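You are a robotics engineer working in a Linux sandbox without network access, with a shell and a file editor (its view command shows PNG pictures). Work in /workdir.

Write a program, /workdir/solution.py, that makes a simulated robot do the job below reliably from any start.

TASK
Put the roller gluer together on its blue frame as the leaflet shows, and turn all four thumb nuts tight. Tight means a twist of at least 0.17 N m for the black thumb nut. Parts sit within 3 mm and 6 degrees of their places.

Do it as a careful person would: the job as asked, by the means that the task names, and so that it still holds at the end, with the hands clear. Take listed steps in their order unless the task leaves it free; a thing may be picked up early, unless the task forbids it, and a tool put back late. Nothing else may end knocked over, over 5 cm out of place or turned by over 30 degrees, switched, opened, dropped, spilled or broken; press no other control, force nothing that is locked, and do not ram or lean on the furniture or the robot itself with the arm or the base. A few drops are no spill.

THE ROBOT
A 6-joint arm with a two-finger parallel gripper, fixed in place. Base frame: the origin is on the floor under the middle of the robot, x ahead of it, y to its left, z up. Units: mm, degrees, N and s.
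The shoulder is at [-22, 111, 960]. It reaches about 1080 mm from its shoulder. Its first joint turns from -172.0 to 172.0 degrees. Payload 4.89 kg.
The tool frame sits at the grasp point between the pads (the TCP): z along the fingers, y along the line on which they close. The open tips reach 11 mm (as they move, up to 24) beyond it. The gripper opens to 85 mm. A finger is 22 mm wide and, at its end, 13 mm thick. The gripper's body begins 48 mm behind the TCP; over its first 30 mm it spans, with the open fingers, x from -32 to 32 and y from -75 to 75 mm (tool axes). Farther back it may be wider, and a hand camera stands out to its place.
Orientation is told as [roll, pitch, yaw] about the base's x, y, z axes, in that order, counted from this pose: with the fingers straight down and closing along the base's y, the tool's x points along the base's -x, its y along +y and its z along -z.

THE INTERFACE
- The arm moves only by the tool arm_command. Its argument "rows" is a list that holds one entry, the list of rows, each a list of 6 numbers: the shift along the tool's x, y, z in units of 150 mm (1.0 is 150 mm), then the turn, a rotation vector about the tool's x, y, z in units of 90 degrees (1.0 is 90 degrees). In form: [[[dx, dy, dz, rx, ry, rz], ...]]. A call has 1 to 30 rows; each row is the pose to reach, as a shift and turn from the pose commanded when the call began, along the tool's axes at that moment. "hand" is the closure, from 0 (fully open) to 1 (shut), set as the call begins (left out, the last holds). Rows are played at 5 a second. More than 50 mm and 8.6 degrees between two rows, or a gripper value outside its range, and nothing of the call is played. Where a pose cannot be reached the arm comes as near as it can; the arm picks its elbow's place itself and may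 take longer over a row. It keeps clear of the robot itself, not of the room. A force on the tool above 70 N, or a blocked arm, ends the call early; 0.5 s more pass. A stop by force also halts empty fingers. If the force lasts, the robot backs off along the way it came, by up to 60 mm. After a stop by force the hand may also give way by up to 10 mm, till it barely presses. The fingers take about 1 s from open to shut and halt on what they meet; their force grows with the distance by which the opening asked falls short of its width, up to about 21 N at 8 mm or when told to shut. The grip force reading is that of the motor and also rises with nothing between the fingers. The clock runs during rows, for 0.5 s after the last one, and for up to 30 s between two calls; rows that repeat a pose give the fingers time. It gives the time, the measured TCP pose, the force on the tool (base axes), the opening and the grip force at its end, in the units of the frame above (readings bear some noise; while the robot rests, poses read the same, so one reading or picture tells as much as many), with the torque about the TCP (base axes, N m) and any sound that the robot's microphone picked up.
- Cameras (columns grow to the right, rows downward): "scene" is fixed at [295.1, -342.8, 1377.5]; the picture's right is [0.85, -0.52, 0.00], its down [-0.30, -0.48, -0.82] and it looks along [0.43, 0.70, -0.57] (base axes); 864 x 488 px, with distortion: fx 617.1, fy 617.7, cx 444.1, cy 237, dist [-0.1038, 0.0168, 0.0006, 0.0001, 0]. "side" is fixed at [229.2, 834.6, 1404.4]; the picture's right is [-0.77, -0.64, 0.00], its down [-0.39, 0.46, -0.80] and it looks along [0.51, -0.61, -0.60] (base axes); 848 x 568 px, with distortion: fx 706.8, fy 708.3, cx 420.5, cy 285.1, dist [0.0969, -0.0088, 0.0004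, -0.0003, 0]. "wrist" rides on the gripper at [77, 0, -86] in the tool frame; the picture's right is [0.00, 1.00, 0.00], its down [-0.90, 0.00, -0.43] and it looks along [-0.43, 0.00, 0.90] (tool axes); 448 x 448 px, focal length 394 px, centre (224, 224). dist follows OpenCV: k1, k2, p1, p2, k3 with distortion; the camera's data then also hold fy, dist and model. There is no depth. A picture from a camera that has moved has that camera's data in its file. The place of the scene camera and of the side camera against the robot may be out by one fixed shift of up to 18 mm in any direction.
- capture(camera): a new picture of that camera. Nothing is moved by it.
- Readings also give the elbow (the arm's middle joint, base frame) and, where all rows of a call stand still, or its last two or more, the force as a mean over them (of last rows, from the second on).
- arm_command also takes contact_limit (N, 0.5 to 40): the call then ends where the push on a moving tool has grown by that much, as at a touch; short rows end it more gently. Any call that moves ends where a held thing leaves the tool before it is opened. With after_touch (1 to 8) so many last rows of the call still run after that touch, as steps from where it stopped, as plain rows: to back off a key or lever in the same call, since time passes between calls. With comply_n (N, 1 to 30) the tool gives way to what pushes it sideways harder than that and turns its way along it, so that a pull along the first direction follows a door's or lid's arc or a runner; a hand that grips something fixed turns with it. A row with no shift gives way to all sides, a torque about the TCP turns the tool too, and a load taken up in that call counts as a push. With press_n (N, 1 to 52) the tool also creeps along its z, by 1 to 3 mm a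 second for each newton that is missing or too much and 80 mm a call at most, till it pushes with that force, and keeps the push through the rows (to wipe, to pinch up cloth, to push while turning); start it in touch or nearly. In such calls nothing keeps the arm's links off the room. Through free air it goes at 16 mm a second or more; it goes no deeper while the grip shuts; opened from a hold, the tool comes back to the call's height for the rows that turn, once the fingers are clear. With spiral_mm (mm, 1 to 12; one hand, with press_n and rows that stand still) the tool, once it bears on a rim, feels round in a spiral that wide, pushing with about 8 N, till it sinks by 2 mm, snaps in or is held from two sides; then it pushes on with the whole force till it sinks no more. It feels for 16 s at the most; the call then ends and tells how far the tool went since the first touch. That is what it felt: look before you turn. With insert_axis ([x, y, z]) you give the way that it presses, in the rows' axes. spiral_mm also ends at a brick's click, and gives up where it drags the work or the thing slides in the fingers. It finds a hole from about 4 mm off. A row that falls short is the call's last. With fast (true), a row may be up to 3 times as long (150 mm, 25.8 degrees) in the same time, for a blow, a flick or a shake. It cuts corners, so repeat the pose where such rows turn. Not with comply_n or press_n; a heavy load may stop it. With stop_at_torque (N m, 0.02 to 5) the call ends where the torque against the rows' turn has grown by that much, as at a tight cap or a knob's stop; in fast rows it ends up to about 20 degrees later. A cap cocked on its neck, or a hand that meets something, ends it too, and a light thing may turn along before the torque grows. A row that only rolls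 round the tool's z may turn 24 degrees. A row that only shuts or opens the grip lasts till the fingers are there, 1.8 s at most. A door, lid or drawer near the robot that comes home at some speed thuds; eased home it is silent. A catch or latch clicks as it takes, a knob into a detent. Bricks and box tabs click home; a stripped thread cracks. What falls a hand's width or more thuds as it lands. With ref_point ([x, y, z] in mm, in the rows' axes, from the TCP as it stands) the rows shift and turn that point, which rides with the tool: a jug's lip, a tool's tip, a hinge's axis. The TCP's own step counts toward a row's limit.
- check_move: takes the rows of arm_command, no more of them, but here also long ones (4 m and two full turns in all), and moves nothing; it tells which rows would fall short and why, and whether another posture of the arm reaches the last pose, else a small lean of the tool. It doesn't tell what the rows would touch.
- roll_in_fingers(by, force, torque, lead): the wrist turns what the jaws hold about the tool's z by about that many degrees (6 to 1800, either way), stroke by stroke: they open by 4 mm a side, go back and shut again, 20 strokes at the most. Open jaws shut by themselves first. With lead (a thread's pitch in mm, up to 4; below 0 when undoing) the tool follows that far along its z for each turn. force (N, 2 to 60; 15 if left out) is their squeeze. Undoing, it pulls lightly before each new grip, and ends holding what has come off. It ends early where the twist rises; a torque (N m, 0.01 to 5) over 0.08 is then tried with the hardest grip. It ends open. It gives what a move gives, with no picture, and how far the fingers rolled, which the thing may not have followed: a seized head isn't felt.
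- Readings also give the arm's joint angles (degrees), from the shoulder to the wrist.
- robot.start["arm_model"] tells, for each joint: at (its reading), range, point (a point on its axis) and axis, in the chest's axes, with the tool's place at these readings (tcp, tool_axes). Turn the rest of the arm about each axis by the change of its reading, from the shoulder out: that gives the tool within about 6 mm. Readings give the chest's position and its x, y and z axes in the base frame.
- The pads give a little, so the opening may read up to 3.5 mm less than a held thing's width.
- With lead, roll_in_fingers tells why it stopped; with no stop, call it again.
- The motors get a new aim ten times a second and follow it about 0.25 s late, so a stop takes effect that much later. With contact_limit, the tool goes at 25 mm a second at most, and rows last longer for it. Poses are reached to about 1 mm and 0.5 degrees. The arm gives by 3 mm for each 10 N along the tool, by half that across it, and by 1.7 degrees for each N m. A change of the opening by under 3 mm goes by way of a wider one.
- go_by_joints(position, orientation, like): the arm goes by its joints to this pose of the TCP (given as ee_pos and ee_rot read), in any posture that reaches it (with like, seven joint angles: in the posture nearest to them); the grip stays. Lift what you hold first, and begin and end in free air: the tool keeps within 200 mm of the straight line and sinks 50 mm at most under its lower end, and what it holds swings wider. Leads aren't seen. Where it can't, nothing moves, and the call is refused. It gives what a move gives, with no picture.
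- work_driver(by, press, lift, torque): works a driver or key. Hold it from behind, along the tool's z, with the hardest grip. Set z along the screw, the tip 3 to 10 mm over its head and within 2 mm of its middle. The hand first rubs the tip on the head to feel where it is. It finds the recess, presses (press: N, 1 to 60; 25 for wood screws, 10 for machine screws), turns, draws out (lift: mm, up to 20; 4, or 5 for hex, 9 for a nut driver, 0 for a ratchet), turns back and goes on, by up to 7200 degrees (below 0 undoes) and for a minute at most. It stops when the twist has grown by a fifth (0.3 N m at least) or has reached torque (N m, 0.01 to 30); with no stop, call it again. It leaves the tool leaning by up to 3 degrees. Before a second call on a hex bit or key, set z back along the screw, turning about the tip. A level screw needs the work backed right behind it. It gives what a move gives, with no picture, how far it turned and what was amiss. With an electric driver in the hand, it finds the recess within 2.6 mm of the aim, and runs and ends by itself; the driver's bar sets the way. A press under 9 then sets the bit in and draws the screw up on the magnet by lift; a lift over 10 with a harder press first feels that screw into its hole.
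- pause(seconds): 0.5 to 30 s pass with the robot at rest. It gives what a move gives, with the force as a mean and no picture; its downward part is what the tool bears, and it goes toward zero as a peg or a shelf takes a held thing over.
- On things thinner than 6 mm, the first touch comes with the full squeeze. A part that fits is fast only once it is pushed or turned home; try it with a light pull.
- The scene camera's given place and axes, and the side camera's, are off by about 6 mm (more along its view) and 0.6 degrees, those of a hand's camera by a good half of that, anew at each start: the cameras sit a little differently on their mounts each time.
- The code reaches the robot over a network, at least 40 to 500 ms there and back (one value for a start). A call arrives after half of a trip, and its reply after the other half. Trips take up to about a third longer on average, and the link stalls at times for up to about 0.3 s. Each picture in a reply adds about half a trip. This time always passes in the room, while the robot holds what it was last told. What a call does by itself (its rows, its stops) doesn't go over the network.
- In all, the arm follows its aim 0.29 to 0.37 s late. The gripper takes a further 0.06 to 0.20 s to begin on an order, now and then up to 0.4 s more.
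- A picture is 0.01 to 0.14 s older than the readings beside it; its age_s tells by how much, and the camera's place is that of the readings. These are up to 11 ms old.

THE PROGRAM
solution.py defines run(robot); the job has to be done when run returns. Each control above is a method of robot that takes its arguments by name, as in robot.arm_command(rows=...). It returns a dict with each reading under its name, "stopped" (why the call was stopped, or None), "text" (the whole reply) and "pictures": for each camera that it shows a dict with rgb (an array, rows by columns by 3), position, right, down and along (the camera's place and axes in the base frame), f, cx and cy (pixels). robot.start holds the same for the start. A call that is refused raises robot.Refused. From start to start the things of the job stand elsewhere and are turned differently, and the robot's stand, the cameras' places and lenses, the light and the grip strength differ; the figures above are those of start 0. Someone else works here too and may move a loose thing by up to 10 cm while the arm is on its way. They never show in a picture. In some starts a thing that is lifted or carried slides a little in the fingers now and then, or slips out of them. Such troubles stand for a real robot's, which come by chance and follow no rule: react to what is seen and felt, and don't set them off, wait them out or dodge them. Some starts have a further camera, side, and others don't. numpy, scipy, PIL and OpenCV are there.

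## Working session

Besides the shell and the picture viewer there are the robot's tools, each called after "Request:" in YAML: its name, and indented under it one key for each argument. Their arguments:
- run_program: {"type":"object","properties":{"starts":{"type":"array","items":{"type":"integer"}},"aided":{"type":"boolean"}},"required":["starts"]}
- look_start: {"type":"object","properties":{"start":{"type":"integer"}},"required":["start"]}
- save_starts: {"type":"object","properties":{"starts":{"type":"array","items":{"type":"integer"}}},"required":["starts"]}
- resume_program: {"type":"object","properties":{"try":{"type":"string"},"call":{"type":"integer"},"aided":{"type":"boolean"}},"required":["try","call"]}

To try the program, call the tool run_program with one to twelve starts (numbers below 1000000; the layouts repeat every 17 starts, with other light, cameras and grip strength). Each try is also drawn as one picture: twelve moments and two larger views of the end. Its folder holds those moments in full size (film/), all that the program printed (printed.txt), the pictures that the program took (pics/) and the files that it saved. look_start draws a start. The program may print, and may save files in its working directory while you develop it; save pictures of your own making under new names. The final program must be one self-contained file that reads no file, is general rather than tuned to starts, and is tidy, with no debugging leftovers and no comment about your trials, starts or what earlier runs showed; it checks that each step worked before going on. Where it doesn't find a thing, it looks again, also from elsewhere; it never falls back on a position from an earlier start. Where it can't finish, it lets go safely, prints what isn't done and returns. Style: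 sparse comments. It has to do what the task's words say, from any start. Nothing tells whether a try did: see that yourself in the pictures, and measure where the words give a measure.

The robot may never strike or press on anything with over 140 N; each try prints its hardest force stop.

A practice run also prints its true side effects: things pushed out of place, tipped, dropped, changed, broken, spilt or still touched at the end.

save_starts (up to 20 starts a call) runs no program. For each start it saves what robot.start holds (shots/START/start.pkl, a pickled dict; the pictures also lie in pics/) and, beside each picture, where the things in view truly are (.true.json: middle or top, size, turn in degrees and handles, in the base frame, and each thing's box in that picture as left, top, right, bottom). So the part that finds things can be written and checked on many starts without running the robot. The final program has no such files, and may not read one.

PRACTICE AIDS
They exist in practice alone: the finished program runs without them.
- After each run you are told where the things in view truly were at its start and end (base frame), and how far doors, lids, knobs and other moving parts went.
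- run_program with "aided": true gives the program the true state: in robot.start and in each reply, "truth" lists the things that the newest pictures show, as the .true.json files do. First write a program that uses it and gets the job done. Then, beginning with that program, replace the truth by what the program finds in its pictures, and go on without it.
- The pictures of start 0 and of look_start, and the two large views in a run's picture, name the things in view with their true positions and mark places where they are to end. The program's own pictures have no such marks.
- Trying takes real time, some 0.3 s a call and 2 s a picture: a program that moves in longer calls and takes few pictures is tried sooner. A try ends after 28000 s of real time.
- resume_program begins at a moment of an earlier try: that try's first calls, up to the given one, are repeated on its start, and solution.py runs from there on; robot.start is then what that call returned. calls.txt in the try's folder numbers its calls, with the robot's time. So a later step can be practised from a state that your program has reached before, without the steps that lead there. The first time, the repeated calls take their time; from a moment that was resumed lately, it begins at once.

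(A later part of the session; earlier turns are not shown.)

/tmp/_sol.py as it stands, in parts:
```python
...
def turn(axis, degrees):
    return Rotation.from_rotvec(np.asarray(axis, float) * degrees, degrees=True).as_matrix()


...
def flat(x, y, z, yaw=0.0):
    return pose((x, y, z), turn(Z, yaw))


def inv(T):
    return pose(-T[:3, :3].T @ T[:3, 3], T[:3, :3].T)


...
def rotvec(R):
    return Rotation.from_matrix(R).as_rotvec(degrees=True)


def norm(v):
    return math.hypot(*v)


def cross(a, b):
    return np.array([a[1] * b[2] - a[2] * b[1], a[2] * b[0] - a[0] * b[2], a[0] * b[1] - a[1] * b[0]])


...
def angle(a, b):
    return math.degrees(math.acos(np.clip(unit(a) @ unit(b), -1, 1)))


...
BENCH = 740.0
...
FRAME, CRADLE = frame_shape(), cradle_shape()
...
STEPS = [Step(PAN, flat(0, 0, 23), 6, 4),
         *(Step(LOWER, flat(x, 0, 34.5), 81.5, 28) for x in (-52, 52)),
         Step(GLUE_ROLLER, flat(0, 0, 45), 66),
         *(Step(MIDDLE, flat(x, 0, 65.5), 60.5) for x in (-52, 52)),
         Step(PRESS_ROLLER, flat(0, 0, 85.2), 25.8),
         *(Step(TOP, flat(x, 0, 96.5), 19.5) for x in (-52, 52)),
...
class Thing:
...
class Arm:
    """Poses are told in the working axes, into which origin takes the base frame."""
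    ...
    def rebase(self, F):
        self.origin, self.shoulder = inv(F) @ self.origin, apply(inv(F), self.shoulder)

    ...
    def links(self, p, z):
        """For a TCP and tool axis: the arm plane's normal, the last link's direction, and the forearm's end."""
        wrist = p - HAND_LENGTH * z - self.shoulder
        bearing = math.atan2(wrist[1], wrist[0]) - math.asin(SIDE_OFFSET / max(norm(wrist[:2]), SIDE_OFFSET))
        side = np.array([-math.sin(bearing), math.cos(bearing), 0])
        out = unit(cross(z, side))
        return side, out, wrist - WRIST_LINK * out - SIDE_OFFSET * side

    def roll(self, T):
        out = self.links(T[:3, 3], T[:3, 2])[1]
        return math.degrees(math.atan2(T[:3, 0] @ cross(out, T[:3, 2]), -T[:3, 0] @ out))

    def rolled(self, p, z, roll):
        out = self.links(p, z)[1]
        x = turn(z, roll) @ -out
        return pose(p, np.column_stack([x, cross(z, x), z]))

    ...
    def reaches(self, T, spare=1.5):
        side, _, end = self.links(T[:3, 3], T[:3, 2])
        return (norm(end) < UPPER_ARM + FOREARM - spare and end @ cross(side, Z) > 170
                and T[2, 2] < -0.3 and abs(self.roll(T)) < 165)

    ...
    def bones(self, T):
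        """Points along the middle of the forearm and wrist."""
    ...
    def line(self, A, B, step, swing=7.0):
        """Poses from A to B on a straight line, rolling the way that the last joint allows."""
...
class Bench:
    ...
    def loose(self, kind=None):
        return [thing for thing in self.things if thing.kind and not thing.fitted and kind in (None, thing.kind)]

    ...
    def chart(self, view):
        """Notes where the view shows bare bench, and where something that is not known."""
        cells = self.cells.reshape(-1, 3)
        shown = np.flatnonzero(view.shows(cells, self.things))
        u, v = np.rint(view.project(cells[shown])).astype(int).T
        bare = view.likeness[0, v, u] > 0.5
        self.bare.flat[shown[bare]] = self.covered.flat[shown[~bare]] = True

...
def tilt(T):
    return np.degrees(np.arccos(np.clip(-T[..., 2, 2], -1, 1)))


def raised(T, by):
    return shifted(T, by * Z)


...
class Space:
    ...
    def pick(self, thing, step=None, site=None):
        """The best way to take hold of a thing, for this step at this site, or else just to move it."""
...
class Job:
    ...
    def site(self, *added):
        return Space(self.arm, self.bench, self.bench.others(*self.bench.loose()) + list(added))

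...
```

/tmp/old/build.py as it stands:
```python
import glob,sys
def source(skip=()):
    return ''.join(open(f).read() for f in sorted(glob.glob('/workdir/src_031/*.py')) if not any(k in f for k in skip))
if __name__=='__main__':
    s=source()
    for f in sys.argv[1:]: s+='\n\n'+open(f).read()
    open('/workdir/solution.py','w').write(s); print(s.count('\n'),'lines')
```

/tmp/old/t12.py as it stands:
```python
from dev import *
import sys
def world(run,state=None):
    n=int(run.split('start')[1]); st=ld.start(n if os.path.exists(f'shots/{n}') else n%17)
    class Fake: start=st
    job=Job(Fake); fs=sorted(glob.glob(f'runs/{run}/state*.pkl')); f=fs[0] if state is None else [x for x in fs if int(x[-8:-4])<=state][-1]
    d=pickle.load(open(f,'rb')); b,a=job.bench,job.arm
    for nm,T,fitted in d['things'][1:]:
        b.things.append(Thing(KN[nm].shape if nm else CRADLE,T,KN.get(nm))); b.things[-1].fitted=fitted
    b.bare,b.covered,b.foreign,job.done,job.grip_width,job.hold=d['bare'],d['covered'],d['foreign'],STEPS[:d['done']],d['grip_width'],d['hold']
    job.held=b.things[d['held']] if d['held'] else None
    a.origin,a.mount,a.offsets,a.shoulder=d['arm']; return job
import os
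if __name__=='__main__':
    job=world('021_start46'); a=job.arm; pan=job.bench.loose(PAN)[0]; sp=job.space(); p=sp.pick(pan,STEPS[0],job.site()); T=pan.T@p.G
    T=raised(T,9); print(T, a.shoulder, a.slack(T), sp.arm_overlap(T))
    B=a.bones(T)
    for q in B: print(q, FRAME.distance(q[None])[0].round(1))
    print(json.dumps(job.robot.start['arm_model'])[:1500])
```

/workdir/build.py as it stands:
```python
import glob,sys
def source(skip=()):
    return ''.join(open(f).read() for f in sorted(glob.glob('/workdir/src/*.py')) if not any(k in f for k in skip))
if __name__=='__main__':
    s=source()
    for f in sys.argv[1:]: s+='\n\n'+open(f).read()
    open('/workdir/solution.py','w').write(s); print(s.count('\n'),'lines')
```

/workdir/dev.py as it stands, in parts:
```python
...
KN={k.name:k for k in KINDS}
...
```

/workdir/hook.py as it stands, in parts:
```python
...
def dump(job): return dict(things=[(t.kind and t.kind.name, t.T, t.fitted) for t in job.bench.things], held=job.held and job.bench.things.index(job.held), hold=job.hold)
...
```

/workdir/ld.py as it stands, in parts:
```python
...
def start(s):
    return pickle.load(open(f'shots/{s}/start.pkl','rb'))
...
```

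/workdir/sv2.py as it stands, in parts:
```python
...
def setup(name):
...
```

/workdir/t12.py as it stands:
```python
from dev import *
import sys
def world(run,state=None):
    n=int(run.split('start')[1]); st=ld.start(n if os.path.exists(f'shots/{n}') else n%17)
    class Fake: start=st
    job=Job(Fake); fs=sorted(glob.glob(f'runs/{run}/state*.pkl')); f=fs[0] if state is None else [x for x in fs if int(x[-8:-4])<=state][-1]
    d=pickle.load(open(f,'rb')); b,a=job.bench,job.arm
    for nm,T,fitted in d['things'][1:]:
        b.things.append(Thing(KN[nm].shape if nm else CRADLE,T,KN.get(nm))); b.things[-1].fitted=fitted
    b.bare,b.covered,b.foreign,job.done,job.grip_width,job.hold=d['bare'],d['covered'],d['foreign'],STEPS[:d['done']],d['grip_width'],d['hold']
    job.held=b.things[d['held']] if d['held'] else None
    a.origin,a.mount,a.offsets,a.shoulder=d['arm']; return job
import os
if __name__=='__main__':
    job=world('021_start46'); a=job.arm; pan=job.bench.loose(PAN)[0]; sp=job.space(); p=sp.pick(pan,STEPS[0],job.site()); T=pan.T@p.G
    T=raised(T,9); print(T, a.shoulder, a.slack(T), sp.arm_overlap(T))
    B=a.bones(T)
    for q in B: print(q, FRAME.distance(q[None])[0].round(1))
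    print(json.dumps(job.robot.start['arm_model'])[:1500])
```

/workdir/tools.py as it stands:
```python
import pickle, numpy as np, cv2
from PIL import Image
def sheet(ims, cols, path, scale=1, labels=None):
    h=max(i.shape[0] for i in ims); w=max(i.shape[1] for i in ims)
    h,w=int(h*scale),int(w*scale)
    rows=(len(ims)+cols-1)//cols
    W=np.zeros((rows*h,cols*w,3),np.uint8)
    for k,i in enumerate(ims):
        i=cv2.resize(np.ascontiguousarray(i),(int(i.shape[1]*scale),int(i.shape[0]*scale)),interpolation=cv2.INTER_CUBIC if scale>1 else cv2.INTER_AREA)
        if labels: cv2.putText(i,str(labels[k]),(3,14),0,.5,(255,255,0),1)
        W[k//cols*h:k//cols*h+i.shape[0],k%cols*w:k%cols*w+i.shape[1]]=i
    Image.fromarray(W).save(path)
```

```bash
cd /workdir; cat > probe_body.py <<'E'
import pickle, time
def run(robot):
    arm = Arm(robot); rng = np.random.default_rng(int(abs(robot.start['ee_pos'][1]) * 10)); out = []; t0 = time.time()
    while len(out) < 900 and time.time() - t0 < 420:
        p = arm.shoulder * (1, 1, 0) + turn(Z, rng.uniform(-75, 75)) @ (rng.uniform(330, 640), 0, rng.choice([rng.uniform(10, 60), rng.uniform(10, 220)], p=[.7, .3]))
        z = turn(Z, rng.uniform(0, 360)) @ turn(Y, rng.uniform(0, 65)) @ -Z
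        T = arm.rolled(p, z, rng.uniform(-160, 160))
        if not arm.reaches(T): continue
        if norm((p - 242 * z - arm.shoulder)[:2]) > 400 and rng.random() < 0.8: continue
        path = arm.line(arm.tool, raised(T, 150), 150, 8)
        path = path[::max(1, len(path) // 8)] + [raised(T, 150), T]
        rows = [[float(v) for v in np.r_[D[:3, 3] / 150, rotvec(D[:3, :3]) / 90]] for D in (inv(arm.tool) @ P for P in path)]
        try: r = robot.check_move(rows=[rows]); text = r['text']
        except robot.Refused as e: text = 'REFUSED ' + str(e)
        out.append((T, len(rows), text))
    pickle.dump((arm.shoulder, out), open('body.pkl', 'wb'))
    print(len(out), time.time() - t0, out[0][2][:300])
E
python build.py probe_body.py
```

```text
1924 lines
```

Request:
run_program:
  starts: [11,16,14]
  aided: true

```text
start 11: the program ran to its end; ended at 59 s after 900 calls; force stops 0; side effects: none; picture: runs/033_start11/film.png
truly, at the start (base frame, mm): brass lower bearing middle [814.0, -334.0, 750.0], turned 25.0 degrees; brass lower bearing middle [478.0, -242.0, 750.0], turned -34.0 degrees; white middle bearing middle [642.0, -624.0, 760.0], turned -59.0 degrees; white middle bearing middle [730.0, -281.0, 760.0], turned -60.0 degrees; red top bearing middle [610.0, -283.0, 750.0], turned -173.0 degrees; red top bearing middle [776.0, -411.0, 750.0], turned 129.0 degrees; orange glue pan middle [738.0, -540.0, 752.0], turned 21.0 degrees; brass glue roller middle [573.0, -530.0, 776.0], turned -178.0 degrees; green press roller middle [482.0, -418.0, 768.0], turned -58.0 degrees; silver bridge plate middle [343.0, -459.0, 753.0], turned -87.0 degrees; yellow rubber buffer middle [424.0, -273.0, 745.0], turned -77.0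 degrees; yellow rubber buffer middle [365.0, -234.0, 745.0], turned 136.0 degrees; cream feed plate middle [444.0, -498.0, 745.0], turned 9.0 degrees; purple guide bar middle [688.0, -352.0, 747.0], turned -79.0 degrees; black thumb nut middle [540.0, -213.0, 748.0], turned 34.0 degrees; black thumb nut middle [464.0, -357.0, 748.0], turned -67.0 degrees
truly, at the end (base frame, mm): brass lower bearing middle [814.0, -334.0, 750.0], turned 25.0 degrees; brass lower bearing middle [478.0, -242.0, 750.0], turned -34.0 degrees; white middle bearing middle [642.0, -624.0, 760.0], turned -59.0 degrees; white middle bearing middle [730.0, -281.0, 760.0], turned -60.0 degrees; red top bearing middle [610.0, -283.0, 750.0], turned -173.0 degrees; red top bearing middle [776.0, -411.0, 750.0], turned 129.0 degrees; orange glue pan middle [738.0, -540.0, 752.0], turned 21.0 degrees; brass glue roller middle [573.0, -530.0, 776.0], turned -178.0 degrees; green press roller middle [482.0, -418.0, 768.0], turned -58.0 degrees; silver bridge plate middle [343.0, -459.0, 753.0], turned -87.0 degrees; yellow rubber buffer middle [424.0, -273.0, 745.0], turned -77.0 degrees; yellow rubber buffer middle [365.0, -234.0, 745.0], turned 136.0 degrees; cream feed plate middle [444.0, -498.0, 745.0], turned 9.0 degrees; purple guide bar middle [688.0, -352.0, 747.0], turned -79.0 degrees; black thumb nut middle [540.0, -213.0, 748.0], turned 34.0 degrees; black thumb nut middle [464.0, -357.0, 748.0], turned -67.0 degrees
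900 266.50353956222534 every row is in reach

start 16: the program ran to its end; ended at 333 s after 825 calls; force stops 0; side effects: none; picture: runs/033_start16/film.png
truly, at the start (base frame, mm): brass lower bearing middle [596.0, 81.0, 750.0], turned -98.0 degrees; brass lower bearing middle [686.0, 353.0, 750.0], turned -53.0 degrees; white middle bearing middle [617.0, 342.0, 760.0], turned -165.0 degrees; white middle bearing middle [927.0, 15.0, 760.0], turned -11.0 degrees; red top bearing middle [696.0, 406.0, 750.0], turned 60.0 degrees; red top bearing middle [616.0, 426.0, 750.0], turned 0.0 degrees; orange glue pan middle [556.0, 415.0, 752.0], turned 176.0 degrees; brass glue roller middle [630.0, -18.0, 764.0], turned 44.0 degrees; green press roller middle [783.0, 354.0, 756.0], turned -76.0 degrees; silver bridge plate middle [800.0, -45.0, 753.0], turned -2.0 degrees; yellow rubber buffer middle [729.0, 162.0, 745.0], turned -13.0 degrees; yellow rubber buffer middle [720.0, 70.0, 745.0], turned 91.0 degrees; cream feed plate middle [802.0, 55.0, 745.0], turned -73.0 degrees; purple guide bar middle [891.0, 357.0, 747.0], turned -37.0 degrees; black thumb nut middle [591.0, 209.0, 748.0], turned -61.0 degrees; black thumb nut middle [518.0, -5.0, 748.0], turned -129.0 degrees
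truly, at the end (base frame, mm): brass lower bearing middle [596.0, 81.0, 750.0], turned -98.0 degrees; brass lower bearing middle [686.0, 353.0, 750.0], turned -53.0 degrees; white middle bearing middle [617.0, 342.0, 760.0], turned -165.0 degrees; white middle bearing middle [927.0, 15.0, 760.0], turned -11.0 degrees; red top bearing middle [696.0, 406.0, 750.0], turned 60.0 degrees; red top bearing middle [616.0, 426.0, 750.0], turned 0.0 degrees; orange glue pan middle [556.0, 415.0, 752.0], turned 176.0 degrees; brass glue roller middle [630.0, -18.0, 764.0], turned 44.0 degrees; green press roller middle [783.0, 354.0, 756.0], turned -76.0 degrees; silver bridge plate middle [800.0, -45.0, 753.0], turned -2.0 degrees; yellow rubber buffer middle [729.0, 162.0, 745.0], turned -13.0 degrees; yellow rubber buffer middle [720.0, 70.0, 745.0], turned 91.0 degrees; cream feed plate middle [802.0, 55.0, 745.0], turned -73.0 degrees; purple guide bar middle [891.0, 357.0, 747.0], turned -37.0 degrees; black thumb nut middle [591.0, 209.0, 748.0], turned -61.0 degrees; black thumb nut middle [518.0, -5.0, 748.0], turned -129.0 degrees
825 420.3911907672882 every row is in reach

start 14: the program ran to its end; ended at 372 s after 809 calls; force stops 0; side effects: none; picture: runs/033_start14/film.png
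truly, at the start (base frame, mm): brass lower bearing middle [799.0, -145.0, 750.0], turned 80.0 degrees; brass lower bearing middle [809.0, 162.0, 750.0], turned -138.0 degrees; white middle bearing middle [572.0, -152.0, 760.0], turned -179.0 degrees; white middle bearing middle [759.0, -24.0, 760.0], turned -166.0 degrees; red top bearing middle [683.0, 188.0, 750.0], turned -171.0 degrees; red top bearing middle [677.0, -171.0, 750.0], turned 157.0 degrees; orange glue pan middle [852.0, -56.0, 752.0], turned -12.0 degrees; brass glue roller middle [527.0, 121.0, 764.0], turned -104.0 degrees; green press roller middle [870.0, 74.0, 756.0], turned 166.0 degrees; silver bridge plate middle [397.0, -54.0, 753.0], turned -100.0 degrees; yellow rubber buffer middle [480.0, 175.0, 745.0], turned -114.0 degrees; yellow rubber buffer middle [352.0, 178.0, 745.0], turned 175.0 degrees; cream feed plate middle [502.0, -70.0, 745.0], turned -171.0 degrees; purple guide bar middle [748.0, -129.0, 747.0], turned 10.0 degrees; black thumb nut middle [519.0, 239.0, 748.0], turned 17.0 degrees; black thumb nut middle [404.0, 127.0, 748.0], turned -157.0 degrees
truly, at the end (base frame, mm): brass lower bearing middle [799.0, -145.0, 750.0], turned 80.0 degrees; brass lower bearing middle [809.0, 162.0, 750.0], turned -138.0 degrees; white middle bearing middle [572.0, -152.0, 760.0], turned -179.0 degrees; white middle bearing middle [759.0, -24.0, 760.0], turned -166.0 degrees; red top bearing middle [683.0, 188.0, 750.0], turned -171.0 degrees; red top bearing middle [677.0, -171.0, 750.0], turned 157.0 degrees; orange glue pan middle [852.0, -56.0, 752.0], turned -12.0 degrees; brass glue roller middle [527.0, 121.0, 764.0], turned -104.0 degrees; green press roller middle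 [870.0, 74.0, 756.0], turned 166.0 degrees; silver bridge plate middle [397.0, -54.0, 753.0], turned -100.0 degrees; yellow rubber buffer middle [480.0, 175.0, 745.0], turned -114.0 degrees; yellow rubber buffer middle [352.0, 178.0, 745.0], turned 175.0 degrees; cream feed plate middle [502.0, -70.0, 745.0], turned -171.0 degrees; purple guide bar middle [748.0, -129.0, 747.0], turned 10.0 degrees; black thumb nut middle [519.0, 239.0, 748.0], turned 17.0 degrees; black thumb nut middle [404.0, 127.0, 748.0], turned -157.0 degrees
809 420.30055379867554 every row is in reach
```

```bash
cd /workdir; cat > t63.py <<'E'
from dev import *
import collections
class Fake: start=ld.start(16)
arm=Arm(Fake)
D=[]
for f in glob.glob('runs/033_*/body.pkl'):
    sh,out=pickle.load(open(f,'rb'))
    for T,n,text in out: D.append((T,n,text))
c=collections.Counter(re.sub(r'[\d.]+','#',t)[:200] for _,_,t in D)
for k,v in c.most_common(14): print(v,repr(k))
pickle.dump(D,open('body_all.pkl','wb'))
E
OMP_NUM_THREADS=1 python t63.py
```

```text
2258 'every row is in reach'
59 'would fall short: row #, #, # (row #: joint # at its end (# is at the shoulder); short by # mm and # degrees; another posture of the arm reaches the last pose)'
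55 'would fall short: row #, #, #, # (row #: joint # at its end (# is at the shoulder); short by # mm and # degrees; another posture of the arm reaches the last pose)'
35 'would fall short: row #, # (row #: joint # at its end (# is at the shoulder); short by # mm and # degrees; another posture of the arm reaches the last pose)'
19 "would fall short: row #, #, #, # (row #: the arm would meet the robot's body; short by # mm and # degrees; another posture of the arm reaches the last pose)"
12 "would fall short: row #, #, #, #, # (row #: the arm would meet the robot's body; short by # mm and # degrees; another posture of the arm reaches the last pose)"
11 "would fall short: row # (row #: the arm would meet the robot's body; short by # mm and # degrees; no clear posture reaches the last pose from here; it does with the tool turned by [#, #, -#] degrees a"
11 "would fall short: row #, #, # (row #: the arm would meet the robot's body; short by # mm and # degrees; another posture of the arm reaches the last pose)"
8 'would fall short: row #, #, #, #, # (row #: joint # at its end (# is at the shoulder); short by # mm and # degrees; another posture of the arm reaches the last pose)'
7 "would fall short: row #, #, # (row #: the arm would meet the robot's body; short by # mm and # degrees; no clear posture reaches the last pose from here; it does with the tool turned by [#, #, #] degr"
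5 "would fall short: row #, #, #, #, #, # (row #: the arm would meet the robot's body; short by # mm and # degrees; another posture of the arm reaches the last pose)"
4 "would fall short: row # (row #: the arm would meet the robot's body; short by # mm and # degrees; no clear posture reaches the last pose from here; it does with the tool turned by [-#, #, -#] degrees "
4 "would fall short: row # (row #: the arm would meet the robot's body; short by # mm and # degrees; no clear posture reaches the last pose from here; it does with the tool turned by [-#, -#, #] degrees "
4 "would fall short: row #, # (row #: the arm would meet the robot's body; short by # mm and # degrees; another posture of the arm reaches the last pose)"
```

```bash
cd /workdir; cat > t64.py <<'E'
from dev import *
class Fake: start=ld.start(16)
arm=Arm(Fake); D=pickle.load(open('body_all.pkl','rb')); rows=[]
for T,n,text in D:
    m=re.match(r'would fall short: row ([\d, ]+) \(row (\d+): ([^;]+); short by ([\d.]+) mm and ([\d.]+)',text)
    bad=[int(x) for x in m[1].split(',')] if m else []
    side,out,end=arm.links(T[:3,3],T[:3,2]); B=arm.bones(T)-arm.shoulder
    w=T[:3,3]-242*T[:3,2]-arm.shoulder
    q=B[np.linalg.norm(B[:,:2],axis=1).argmin()]
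    rows.append((bad,n,m and m[3][:28],m and float(m[4]),round(end@cross(side,Z)),round(end[2]),round(norm(end)),w.round(),round(norm(w[:2])),round(angle(T[:3,2],side)),round(arm.roll(T)),round(tilt(T)),q.round()))
last=[r for r in rows if r[0]==[r[1]]]
print('only last',len(last))
for r in sorted(last,key=lambda r:r[4]): print(*r[2:])
oth=[r for r in rows if r[0] and r[0]!=[r[1]] and r[1] in r[0]]
print('others',len(oth))
for r in sorted(oth,key=lambda r:r[4])[::8]: print(*r)
ok=[r for r in rows if not r[0]]
print('ok')
for r in sorted(ok,key=lambda r:r[4])[:60:2]: print(*r[4:])
E
OMP_NUM_THREADS=1 python t64.py
```

```text
only last 30
the arm would meet the robot 45.0 172 -136 219 [ 232. -160.  -71.] 282 138 85 59 [  84. -150. -136.]
joint 4 at its end (1 is at  40.0 174 -182 252 [229. 118. -93.] 258 79 -1 63 [ 174.   -6. -182.]
the arm would meet the robot 55.0 175 -146 228 [ 233. -125.  -61.] 264 119 42 62 [  96. -146. -146.]
the arm would meet the robot 39.0 176 -132 220 [ 218. -161.  -51.] 271 83 -35 54 [  78. -158. -132.]
the arm would meet the robot 29.0 180 -118 215 [ 245. -140.  -46.] 282 76 -72 48 [ 101. -149. -118.]
the arm would meet the robot 5.0 182 -98 206 [ 263. -136.  -41.] 296 143 -93 60 [ 112. -143.  -98.]
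the arm would meet the robot 23.0 186 30 189 [  37. -306.  -12.] 308 55 44 42 [ -44. -129.  253.]
the arm would meet the robot 73.0 189 -163 249 [ 221. -165.  -78.] 276 111 17 60 [  84. -169. -163.]
the arm would meet the robot 73.0 192 -164 253 [ 193. -199.  -78.] 277 56 48 65 [  57. -183. -164.]
the arm would meet the robot 62.0 194 -154 248 [ 208. -196.  -73.] 286 57 34 61 [  69. -181. -154.]
the arm would meet the robot 70.0 196 -166 256 [ 256. -115.  -80.] 281 84 -152 59 [ 124. -152. -166.]
the arm would meet the robot 29.0 196 -164 255 [143. 243. -79.] 282 116 -70 62 [ 164.  107. -164.]
the arm would meet the robot 33.0 197 -142 242 [270. -81. -56.] 282 122 -5 64 [ 144. -134. -142.]
the arm would meet the robot 10.0 198 -112 227 [ 291. -127.  -68.] 317 31 -22 62 [ 136. -144. -112.]
the arm would meet the robot 36.0 201 -138 244 [ 59. 286. -56.] 292 119 -132 60 [ 121.  160. -138.]
the arm would meet the robot 13.0 202 -137 244 [286. -72. -58.] 295 52 -3 61 [ 156. -128. -137.]
the arm would meet the robot 72.0 204 -163 261 [ 231. -185.  -84.] 296 123 26 60 [  90. -183. -163.]
the arm would meet the robot 35.0 204 -124 239 [  86. -281.  -42.] 294 67 31 59 [ -29. -202. -124.]
the arm would meet the robot 56.0 205 -148 252 [ 210. -204.  -65.] 293 103 -46 57 [  72. -192. -148.]
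the arm would meet the robot 54.0 207 -162 263 [270. -93. -73.] 286 70 -137 64 [ 146. -147. -162.]
the arm would meet the robot 25.0 209 -117 239 [ 203. -226.  -40.] 304 105 18 52 [  63. -199. -117.]
the arm would meet the robot 28.0 213 -143 256 [ 76. 286. -57.] 296 80 -12 60 [ 137.  163. -143.]
the arm would meet the robot 6.0 215 -96 236 [ 124. -283.  -19.] 309 83 -94 51 [  -1. -216.  -96.]
the arm would meet the robot 150.0 224 32 226 [  29. -349.   37.] 350 51 -12 39 [ -49. -154.  252.]
the arm would meet the robot 49.0 224 -140 264 [ 192. -234.  -52.] 302 85 -87 62 [  57. -216. -140.]
the arm would meet the robot 35.0 226 -127 260 [ 168. -262.  -43.] 311 82 -8 57 [  35. -224. -127.]
the arm would meet the robot 41.0 242 -131 275 [ 250. -227.  -58.] 337 122 83 55 [ 106. -217. -131.]
the arm would meet the robot 36.0 252 -126 282 [ 243. -245.  -51.] 345 115 74 54 [ 100. -231. -126.]
the arm would meet the robot 56.0 252 -154 295 [  33. -348.  -84.] 350 46 33 59 [ -68. -243. -154.]
the arm would meet the robot 30.0 331 30 333 [ -22. -441.  -14.] 442 49 55 47 [ -84. -223.  239.]
others 241
[10, 11, 12, 13] 13 the arm would meet the robot 13.0 170 -25 172 [ 77. 284.  14.] 295 104 -111 27 [109. 131. -25.]
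[8, 9, 10, 11] 11 the arm would meet the robot 60.0 175 -144 226 [ 83. 256. -63.] 269 111 -120 57 [ 125.  122. -144.]
[10, 11, 12] 12 joint 6 at its end (1 is at  5.0 190 17 191 [ 285. -127.   56.] 312 78 136 26 [ 101. -118.  243.]
[9, 10, 11] 11 the arm would meet the robot 28.0 196 151 247 [137. 293. 173.] 323 89 139 13 [ 21.  18. 305.]
[9, 10, 11, 12] 12 joint 6 at its end (1 is at  4.0 201 11 202 [307. -54. -49.] 312 39 160 60 [138. -98. 237.]
[8, 9, 10] 10 joint 6 at its end (1 is at  6.0 207 117 237 [ 197. -270.  125.] 334 60 153 31 [ 14. -63. 296.]
[12, 13, 14, 15] 15 the arm would meet the robot 18.0 210 89 228 [ -23. -337.   96.] 338 41 -53 49 [-42. -82. 285.]
[8, 9, 10, 11] 11 the arm would meet the robot 7.0 214 201 293 [138. 312. 205.] 341 97 -44 7 [ 14.  13. 322.]
[8, 9, 10, 11] 11 the arm would meet the robot 25.0 220 52 226 [ -56. -326.   -4.] 331 37 48 60 [ -76. -114.  265.]
[7, 8, 9, 10] 10 the arm would meet the robot 20.0 222 141 263 [ 78. 338. 165.] 347 114 123 27 [ 37.  51. 305.]
[10, 11] 11 joint 6 at its end (1 is at  2.0 225 -142 266 [217. 234. -66.] 319 47 -140 61 [ 205.   92. -142.]
[9, 10] 10 joint 6 at its end (1 is at  7.0 231 26 232 [143. 326.  37.] 356 96 -153 9 [123. 120. 247.]
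[9, 10, 11] 11 joint 6 at its end (1 is at  5.0 234 21 235 [232. 267.  56.] 354 49 -157 45 [160.  81. 243.]
[9, 10, 11] 11 joint 6 at its end (1 is at  10.0 240 44 244 [ 253. -260.   69.] 362 92 126 14 [  62. -148.  259.]
[12, 13, 14] 14 the arm would meet the robot 14.0 246 17 247 [  30. -339.  -57.] 341 48 -118 60 [ -59. -181.  239.]
[8, 9, 10, 11] 11 joint 6 at its end (1 is at  13.0 252 54 258 [ 173. -291.  135.] 338 104 135 56 [  21. -161.  264.]
[9, 10] 10 joint 6 at its end (1 is at  12.0 259 93 275 [ 202. -306.  150.] 367 101 116 36 [  28. -132.  285.]
[9, 10] 10 joint 6 at its end (1 is at  4.0 268 9 268 [ 287. -247.  -43.] 379 47 122 51 [ 101. -186.  230.]
[10, 11, 12] 12 joint 6 at its end (1 is at  8.0 271 66 278 [174. 351.  46.] 392 91 -139 12 [120. 115. 270.]
[8, 9, 10, 11] 11 the arm would meet the robot 42.0 274 164 319 [ -63. -378.  113.] 384 34 -142 61 [-51. -89. 316.]
[8, 9, 10, 11] 11 joint 6 at its end (1 is at  11.0 285 -3 285 [ 178. -361.   30.] 403 95 153 20 [  27. -230.  220.]
[10, 11] 11 joint 6 at its end (1 is at  8.0 299 -42 302 [ 230. -332.   16.] 404 74 118 38 [  71. -259.  185.]
[9, 10, 11, 12, 13] 13 joint 6 at its end (1 is at  12.0 322 101 338 [  97. -421.   55.] 432 84 131 28 [ -17. -185.  285.]
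[9, 10, 11, 12] 12 joint 6 at its end (1 is at  5.0 373 73 380 [ 401. -284.   70.] 491 91 153 2 [ 153. -190.  262.]
[10, 11, 12] 12 joint 6 at its end (1 is at  18.0 415 74 422 [ -19. -530.   93.] 531 31 82 60 [ -79. -265.  256.]
[10, 11] 11 joint 6 at its end (1 is at  4.0 440 -26 441 [ 409. -378.  -30.] 557 35 134 55 [ 188. -285.  180.]
[8, 9, 10] 10 joint 6 at its end (1 is at  13.0 454 140 475 [ 65. 563. 166.] 566 128 -133 40 [ 97. 263. 289.]
[10, 11, 12, 13] 13 joint 6 at its end (1 is at  11.0 491 220 538 [ 301. -526.  227.] 605 91 138 4 [  84. -275.  325.]
[11, 12] 12 joint 6 at its end (1 is at  1.0 536 39 537 [616.  42. -36.] 618 51 160 59 [377. -57. 207.]
[10, 11] 11 joint 6 at its end (1 is at  5.0 588 50 590 [ 567. -392.    3.] 689 107 144 32 [ 289. -298.  201.]
[9, 10, 11] 11 joint 6 at its end (1 is at  18.0 750 18 750 [ 391. -706.  -71.] 807 95 123 63 [ 180. -509.  107.]
ok
170 -56 179 [285. -46.  -4.] 289 64 94 40 [141. -97. -56.]
171 16 171 [ 155. -248.   61.] 292 76 24 30 [  12. -145.  243.]
171 200 263 [ 134. -271.  198.] 302 58 -114 32 [  0.   1. 294.]
171 16 172 [285.  96.  36.] 300 99 -46 15 [144. -20. 243.]
172 17 173 [291.  64.  51.] 298 74 -15 25 [141. -36. 244.]
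172 -23 173 [281. -85.  23.] 293 84 126 28 [ 128. -114.  -23.]
173 3 173 [120. 277.  27.] 302 87 151 14 [125. 106. 232.]
174 -16 175 [259. 160. -27.] 305 35 105 55 [173.  24. -16.]
174 168 242 [  93. -290.  174.] 305 52 -147 38 [  1.  10. 304.]
175 167 242 [305.  20. 173.] 306 67 -79 23 [ -8.   3. 304.]
175 -95 199 [252. 129. -28.] 283 102 47 43 [175.   4. -95.]
175 35 179 [ 218. -212.   56.] 304 87 -135 12 [  41. -115.  258.]
176 -6 177 [278. 114. -45.] 300 43 -145 51 [176.  -6.  -6.]
176 -118 212 [225. 181. -58.] 289 131 -96 53 [ 172.   41. -118.]
176 18 177 [ 157. -250.  -32.] 295 46 -49 51 [  13. -146.  244.]
176 40 181 [295. -79.  57.] 306 98 -103 13 [ 88. -77. 261.]
177 -12 177 [301.   0.  27.] 301 84 -94 23 [161. -72. -12.]
177 57 186 [214. 220.  66.] 307 81 -45 11 [ 90.  33. 271.]
178 16 179 [224. 208.  42.] 306 89 -61 15 [143.  43. 243.]
178 -77 194 [278.  83. -16.] 290 101 130 39 [176. -27. -77.]
178 -15 178 [305. -39.   1.] 307 28 -43 63 [153. -92. -15.]
178 112 211 [  30. -307.  108.] 309 67 30 23 [-13. -34. 292.]
179 -55 188 [221. 193.   2.] 294 126 54 48 [173.  50. -55.]
179 -44 184 [265.  22.  42.] 266 114 124 62 [164. -71. -44.]
180 36 183 [  84. -292.   -1.] 304 47 60 47 [ -22. -123.  258.]
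180 54 188 [224. 214.  64.] 310 85 -60 8 [ 98.  32. 269.]
180 -1 180 [302.  60.  23.] 308 80 110 17 [166. -43. 228.]
181 -30 183 [281.  82. -91.] 292 36 25 62 [179. -28. -30.]
181 49 188 [ 233. -206.   62.] 311 71 -155 20 [  43. -100.  266.]
181 -73 195 [234. 166.  -4.] 287 80 -153 45 [179.  31. -73.]
```

```bash
cd /workdir; awk '/ACCEPT 17/{f=1} f' runs/031_start300/log.txt | cut -c1-200 | head -90; grep -h -A6 "^\[[0-9]* [0-9]*s\] lay_down" runs/03[12]_*/log.txt | grep "play False" | sed 's/.*err//' | awk '{print}' | head -80
```

```text
[294 1929s] ACCEPT 17 black thumb nut [0.45 0.28 0.2 ]
[294 1930s] take <black thumb nut [ 91.1 -18.1   8. ]> <plan c33 w24/36 G[ 9. -5. 23.] t5> <step black thumb nut [  26. -123.   91.]> .
[296 1936s]    follow [65] black thumb nut True (0.74 0.86 0.95 sh1.0) d [-0.52  0.25  0.  ] [-0. -0. -0.]
[296 1936s] close_in .
[297 1940s]       play True to [ 99.36 -22.43  31.43] err [-0.38 -0.68  2.53] 0.27 f [0.1 0.2 2.7]
[298 1941s]       play False to [ 99.36 -22.43  31.43] err [ 0.12 -0.18  2.13] 0.42 f [1.1 0.4 0.9]
[298 1941s]   = close_in False
[298 1941s] seek <step black thumb nut [  26. -123.   91.]>
[301 1947s]    view 66 [ 91. -18.   0.] missing []
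[301 1947s] take <black thumb nut [ 90.6 -17.8   8. ]> <plan c53 w24/36 G[ 9. -5. 23.] t5> <step black thumb nut [  26. -123.   91.]> .
[303 1953s]    follow [67] black thumb nut True (0.74 0.88 0.97 sh1.0) d [-0.06 -0.01 -0.  ] [ 0.  0. -0.]
[303 1953s] close_in .
[304 1957s]       play False to [ 99.29 -22.44  31.43] err [-0.52 -0.26  2.43] 0.42 f [ 1.  -1.1  0.8]
[304 1957s]   = close_in False
[304 1957s] seek <step black thumb nut [  26. -123.   91.]>
[307 1963s]    view 68 [ 91. -18.   0.] missing []
[307 1963s] take <black thumb nut [ 90.5 -17.8   8. ]> <plan c70 w24/36 G[13. -7. 20.] t20 ASIDE> <step black thumb nut [  26. -123.   91.]> .
[309 1969s]    follow [69] black thumb nut True (0.69 0.88 0.86 sh1.0) d [-0.18 -0.23  0.  ] [ 0. -0. -0.]
[309 1969s] close_in .
[310 1973s]       play False to [103.59 -25.04  27.83] err [-0.21 -0.47  2.13] 0.17 f [0.5 0.4 0. ]
[310 1973s]   = close_in False
[310 1973s] seek <step black thumb nut [  26. -123.   91.]>
[313 1979s]    view 70 [ 90. -18.   0.] missing []
[313 1979s] take <black thumb nut [ 90.4 -18.1   8. ]> <plan c73 w24/36 G[ 9. -5. 23.] t5> <step black thumb nut [  26. -123.   91.]> .
[315 1985s]    follow [71] black thumb nut True (0.78 0.93 0.96 sh1.0) d [ 0.19  0.28 -0.  ] [-0.  0. -0.]
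[315 1985s] close_in .
[316 1988s]       play True to [ 99.3  -22.39  31.43] err [-0.13 -0.42  2.23] 0.50 f [-1.  -1.3  4.6]
[317 1989s]       play True to [ 99.3  -22.39  31.43] err [-0.03 -0.42  2.33] 0.10 f [-0.8 -2.1 10.7]
[318 1990s]       play False to [ 99.3  -22.39  31.43] err [0.27 0.08 2.33] 0.32 f [-0.1 -0.5  1. ]
[318 1990s]   = close_in False
[318 1990s] seek <step black thumb nut [  26. -123.   91.]>
[321 1995s]    view 72 [ 91. -18.   0.] missing []
[321 1995s] take <black thumb nut [ 90.6 -17.8   8. ]> <plan c85 w24/36 G[15. -9. 20.] t35 ASIDE> <step black thumb nut [  26. -123.   91.]> .
[323 2002s]    follow [73] black thumb nut True (0.64 0.79 0.84 sh1.0) (0.64 0.78 0.84 sh1.0) d [-0.05 -0.28  0.  ] [-0. -0.  0.]
[323 2002s] close_in .
[324 2005s]       play True to [105.6  -26.03  27.52] err [ 0.68 -1.67  0.64] 0.10 f [-0.1 -0.2  0.1]
[325 2006s]       play True to [105.6  -26.03  27.52] err [ 0.18  0.33 -0.26] 0.10 f [-0.1 -0.1 -0.6]
[325 2006s]   = close_in True
[326 2008s]   = take <plan c85 w24/36 G[15. -9. 20.] t35 ASIDE>
[326 2008s] lay_down
[329 2045s]       play False to [145.85 -56.11  19.47] err [-0.16  0.23 18.72] 0.28 f [ 0.6 -0.2  0.9]
[330 2047s] take <black thumb nut [139.7 -39.8   8. ]> <plan c0 w24/36 G[ 0.  0. 21.] t0> <step black thumb nut [  26. -123.   91.]> .
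[333 2052s]    follow [74] black thumb nut False (0.38 0.27 0.68 sh1.0) (0.53 0.49 0.95 sh1.0) d [0. 0. 0.] [0. 0. 0.]
[333 2052s] lose <black thumb nut [139.7 -39.8   8. ]>
[333 2052s] seek <step black thumb nut [  26. -123.   91.]>
[336 2057s]    view 75 [140. -40.   0.] missing ['black thumb nut']
[336 2057s]    found True <black thumb nut [139.6 -45.9  11.4]> up[-1.  0. -0.]
[336 2057s] confirm <black thumb nut [139.6 -45.9  11.4]> .
[336 2057s] second_view <black thumb nut [139.6 -45.9  11.4]> .
[338 2062s]    view 76 [140. -46.  11.] missing []
[338 2062s]   = second_view .
[338 2062s]    follow [75, 76] black thumb nut True (0.87 0.95 0.99 sh1.0) d [-0.04  0.03 -0.03] [0.  0.  0.7]
[338 2062s]    follow [76] black thumb nut True (0.89 0.93 0.99 sh1.0) d [-0.04  0.02  0.  ] [0.  0.  0.3]
[338 2062s] take <black thumb nut [139.5 -45.9  11.3]> <plan c131 w24/36 G[-15.   0.   2.] t90 ASIDE> <step black thumb nut [  26. -123.   91.]> .
[338 2072s] drag <black thumb nut [139.5 -45.9  11.3]> . .
[339 2085s] lose <black thumb nut [139.5 -45.9  11.3]>
[340 2088s]       play False to [131.52 -38.8   45.23] err [-0.35  0.71  0.85] 0.38 f [-0.4  0.2  0.4]
[341 2093s]       play True to [169.81 -48.44  46.08] err [-0.03  0.08  4.33] 0.15 f [ 0.6 -0.1 -0.1]
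[342 2095s] seek <step black thumb nut [  26. -123.   91.]>
[345 2102s]    view 77 [140. -46.   0.] missing ['black thumb nut']
[345 2103s]    found True <black thumb nut [163.  -44.6  11.4]> up[-1.  0.  0.]
[345 2103s] confirm <black thumb nut [163.  -44.6  11.4]> .
[345 2103s] second_view <black thumb nut [163.  -44.6  11.4]> .
[347 2107s]    view 78 [163. -45.  11.] missing []
[347 2107s]   = second_view .
[347 2107s]    follow [77, 78] black thumb nut True (0.88 0.89 1.00 sh1.0) d [-0.12  0.02 -0.03] [-0.  -0.   0.6]
[347 2107s]    follow [78] black thumb nut True (0.88 0.91 0.99 sh1.0) d [-0.03  0.04 -0.  ] [0.  0.  0.1]
[347 2107s] take <black thumb nut [162.8 -44.5  11.3]> <plan c73 w24/36 G[-16.   0.  16.] t50 ASIDE> <step black thumb nut [  26. -123.   91.]> .
[349 2112s]    follow [79] black thumb nut True (0.86 0.92 0.99 sh1.0) d [ 0.51 -0.06  0.  ] [-0.  -0.  -1.1]
[349 2112s] close_in .
[350 2115s]       play True to [162.55 -28.67  27.84] err [-0.16 -0.7  -0.03] 0.25 f [ 0.4  0.4 -0.7]
[350 2115s]   = close_in True
[351 2117s]   = take <plan c73 w24/36 G[-16.   0.  16.] t50 ASIDE>
[351 2117s] lay_down
[353 2174s]    arm_command {} -> out of reach, approached as far as the arm can: row 20 (row 20: the arm would meet the robot's body; short by 3.0 mm and 0.0 degrees)
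[353 2174s]       play False to [152.67 -46.51  39.04] err [-0.28  0.83  4.25] 0.35 f [-1.   0.7  0.4]
[353 2174s]   !! lay_down Upset 
[353 2174s] recover
[355 2179s] insert <step black thumb nut [  26. -123.   91.]>
[355 2179s] lay_down
[357 2209s]    arm_command {} -> out of reach, approached as far as the arm can: row 6 (row 6: the arm would meet the robot's body; short by 6.0 mm and 0.0 degrees)
[357 2209s]       play False to [156.67 -30.51  39.04] err [-0.19 -0.27  5.46] 0.27 f [-1.   0.4  0.8]
[357 2209s]   !! lay_down Upset 
[357 2209s]   !! insert Upset 
[357 2209s] recover
[359 2213s] insert <step black thumb nut [  26. -123.   91.]>
[359 2213s] lay_down
[362 2282s]       play False to [166.95 -24.19  16.04] err [-0.06  0.63  8.07] 0.16 f [-0.4 -0.4  1. ]
[363 2284s] take <black thumb nut [164.   -7.4   8. ]> <plan c1 w24/36 G[ 0.  0. 21.] t0> <step black thumb nut [  26. -123.   91.]> .
[366 2291s]    follow [80] black thumb nut True (0.80 0.92 0.99 sh1.0) d [-0.46 -0.11  0.  ] [ 0.  0. -0.]
 [ 0.02 -0.53  7.98] 0.19 f [ 0.6  0.3 -0.5]
 [0.51 0.43 7.34] 0.33 f [ 0.5 -0.9 -0.6]
 [ 0.98 -0.1   7.75] 0.23 f [-0.2  0.8  0. ]
 [-0.16  0.23 18.72] 0.28 f [ 0.6 -0.2  0.9]
 [-0.28  0.83  4.25] 0.35 f [-1.   0.7  0.4]
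 [-0.19 -0.27  5.46] 0.27 f [-1.   0.4  0.8]
 [-0.06  0.63  8.07] 0.16 f [-0.4 -0.4  1. ]
 [0.31 0.47 8.68] 0.31 f [-0.4 -0.   1.7]
 [-0.25 -0.48  8.26] 0.23 f [ 0.3 -0.1 -3.3]
 [-0.29  1.05  8.02] 0.24 f [-0.3  0.9  0.9]
 [-0.33  0.31  7.86] 0.28 f [0.4 0.6 0.8]
 [ 0.32 -0.06  7.18] 0.16 f [-0.2 -0.8 -1.5]
 [-0.46  0.15  7.94] 0.17 f [ 0.6 -0.2  1.4]
 [ 0.92 -0.09  8.16] 0.37 f [-0.3  1.   0. ]
 [-0.04  0.43  7.79] 0.18 f [-0.3  0.5  0.4]
 [-0.01  0.48  8.12] 0.19 f [0.  0.7 0.1]
 [-0.04 -0.22  7.92] 0.22 f [-0.2  0.5  0.7]
 [0.75 0.39 9.62] 0.21 f [ 0.3 -0.2  0.9]
 [0.67 0.47 8.42] 0.29 f [-0.2  1.   1.5]
 [-0.01 -0.34  7.93] 0.34 f [ 0.  -0.9  0.2]
 [-69.95 138.11  36.06] 23.03 f [ 1.6 -0.9  1.2]
 [-0.69  0.09  8.03] 0.17 f [-0.5 -0.3  0.6]
 [-0.18  0.69  7.64] 0.28 f [-0.4 -0.2 -2.6]
 [ 0.07 -0.42  7.43] 0.18 f [0.3 1.2 0.6]
 [-0.41 -0.04  7.61] 0.15 f [-0.1  0.7 -0.5]
 [ 0.2  -0.2   7.92] 0.11 f [0.1 0.6 0. ]
 [-0.25  0.17  9.06] 0.36 f [0.6 0.4 0.4]
 [ 1.12 -0.95  7.86] 0.31 f [-1.  -0.8 -0.1]
 [0.61 0.57 8.28] 0.14 f [-0.2  0.2  0.7]
 [-0.24  0.9   7.08] 0.31 f [-0.7 -0.2 -1. ]
 [-0.15 -1.95  7.97] 0.28 f [ 0.5 -0.2  0.7]
 [-1.23  0.99 15.79] 0.31 f [ 0.3 -0.7  1. ]
 [ 2.15 -1.38  9.8 ] 0.28 f [-0.1 -0.4 -0.8]
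 [ 0.24  0.32 11.11] 0.45 f [-0.5  0.1  0.5]
 [ 0.86 -0.17  8.59] 0.28 f [ 0.3  0.5 -0.1]
 [-0.08  1.43  9.85] 0.19 f [-0.1 -0.6 -0.3]
 [-0.07  0.92 10.14] 0.34 f [0.1 0.4 1.3]
 [-0.76  0.53  9.32] 0.28 f [ 0.8  0.3 -0.4]
 [ 0.53 -0.47  8.53] 0.20 f [ 0.7 -1.1  0.6]
 [ 0.12 -0.47  9.14] 0.35 f [ 0.5  0.6 -0.2]
 [ 0.12 -0.48  9.54] 0.19 f [ 1.  -0.7  0.3]
 [ 0.02 -1.97  8.85] 0.19 f [ 0.3  0.2 -0.4]
 [-1.69  1.13  9.77] 0.28 f [-0.2  0.  -0.4]
 [ 0.1  -0.67  9.99] 0.25 f [ 0.1 -0.4  1. ]
 [-0.7   0.12  8.99] 0.47 f [-0.3  0.3 -1.2]
 [-1.59 -0.17  9.87] 0.12 f [-0.6  0.2 -0.6]
 [-0.98  1.63 10.15] 0.12 f [-0.   0.1  0.1]
 [ -0.   -0.  200.1] 0.10 f [-0.3 -0.6 -0.3]
 [ 0.78 -0.12  8.03] 0.27 f [ 0.3 -0.2  0.5]
 [0.32 0.29 7.96] 0.10 f [ 0.2  0.3 -0.4]
 [-0.5   0.06  8.04] 0.24 f [-0.1 -0.7 -0.6]
 [0.17 0.76 8.1 ] 0.29 f [0.9 0.6 0.1]
```

```bash
cd /workdir; cat t19.py; cat > t65.py <<'E'
from t12 import *
import sys
from sv2 import setup
for L in eval(sys.argv[1]):
    class Fake: start=ld.start(L)
    job=Job(Fake); V,F=setup(L); job.arm.rebase(flat(0,0,-BENCH)@F); b=job.bench
    for n,T in pickle.load(open(f'cache/things{L}.pkl','rb'))[1:]: b.things.append(Thing(KN[n].shape if n else CRADLE,T,KN.get(n)))
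    for v in V: b.chart(v)
    for th in b.loose():
        if norm(th.T[:2,3]-(0,-40))>170: continue
        last=max(i for i,s in enumerate(STEPS) if s.kind is th.kind); cs=[]
        for k in (0,1,3,4,6,7,9,10,12,14,15,16,17):
            if k>last: break
            sp=job.site(*[Thing(s.kind.shape,s.goal) for s in STEPS[:k]]); p=sp.pick(th); cs.append(f'{k}:{p.cost:.0f}' if p else f'{k}:X')
        vals=[float(c.split(':')[1].replace('X','999')) for c in cs]
        if max(vals)>12 and max(vals)-vals[0]>4: print(L,th.kind.name,th.T[:3,3].round(),*cs,flush=True)
E
export OMP_NUM_THREADS=1; (timeout 570 python t65.py 'range(0,17,2)' > a.log 2>&1 &) ; timeout 570 python t65.py '[11,1,3,5,7,9,13,15]' > b.log 2>&1; sleep 5; cat a.log b.log
```

```text
# planning dry run on cached layouts: t19.py "[(arrangement, frame pose), ...]"
from sv2 import *
import sys
class Fake:
    def __init__(s,st): s.start=st
def dry(j,i,moves=None):
    th=pickle.load(open(f'cache/things{j}.pkl','rb')); V,_=setup(j)
    job=Job(Fake(ld.start(i))); B=job.bench; arm=job.arm
    B.things+=[Thing(KN[n].shape if n else CRADLE,T,KN.get(n)) for n,T in th[1:]]
    for v in V: B.chart(v)
    if moves: moves(job)
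    arm.rebase(pickle.load(open(f'cache/{i}.pkl','rb'))[0]); out=[]
    def take(thing,plan,*p):
        if plan.cost>40 and job.draw_out(thing): return None
        job.held,job.hold,job.grip_width=thing,inv(plan.H),plan.width; arm.reading=inv(arm.origin)@thing.T@plan.G
        if plan.cost>22 or not plan.direct: out.append(f'{len(job.done)+1}:{thing.kind.name.split(" ",1)[1]} c{plan.cost:.0f} w{plan.width:.0f} t{tilt(thing.T@plan.G):.0f}'+('' if plan.direct else '>aside'))
        return plan
    def lay_down():
        t=job.held; P=job.parking(); t.T=rested(t.kind,raised(P,-apply(P,t.shape.skin)[:,2].min())); t.moves+=1; job.held=None
    def shove(thing,T,way): out.append(f'{len(job.done)+1}:SHOVE {thing.kind.name} {way[:2]} t{tilt(T):.0f} z{apply(T,hand_shape(1).skin)[:,2].min():.1f}'); thing.T=shifted(thing.T,.9*way)
    job.take,job.lay_down,job.drag=take,lay_down,shove
    try:
        for n,step in enumerate(STEPS):
            for _ in range(8):
                job.fetch(step)
                if job.held:
                    if not job.space().seat(step,inv(job.hold),job.grip_width+1): out.append('NOSEAT'); lay_down(); continue
                    job.held.T,job.held.fitted,job.held=step.goal,True,None; job.done.append(step); break
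            else: raise Unfinished('LOOP')
    except Unfinished as e: out.append('FAIL '+str(e))
    return out
if __name__=='__main__':
    for j,i in eval(sys.argv[1]):
        if os.path.exists(f'cache/things{j}.pkl'): t=time.time(); print(j,i,dry(j,i),round(time.time()-t),flush=True)
10 yellow rubber buffer [-62. -74.   5.] 0:7 1:7 3:7 4:7 6:7 7:7 9:7 10:13
14 black thumb nut [60. 60.  8.] 0:5 1:5 3:5 4:5 6:5 7:5 9:5 10:11 12:11 14:17 15:17 16:17 17:17
16 yellow rubber buffer [86. 45.  5.] 0:8 1:8 3:8 4:9 6:9 7:9 9:20 10:28
16 yellow rubber buffer [-7. 54.  5.] 0:11 1:11 3:11 4:11 6:11 7:11 9:11 10:X
11 black thumb nut [ 91. -18.   8.] 0:4 1:4 3:4 4:25 6:25 7:25 9:25 10:25 12:25 14:25 15:25 16:25 17:25
1 yellow rubber buffer [-98.   4.   5.] 0:4 1:4 3:4 4:4 6:6 7:6 9:6 10:18
```

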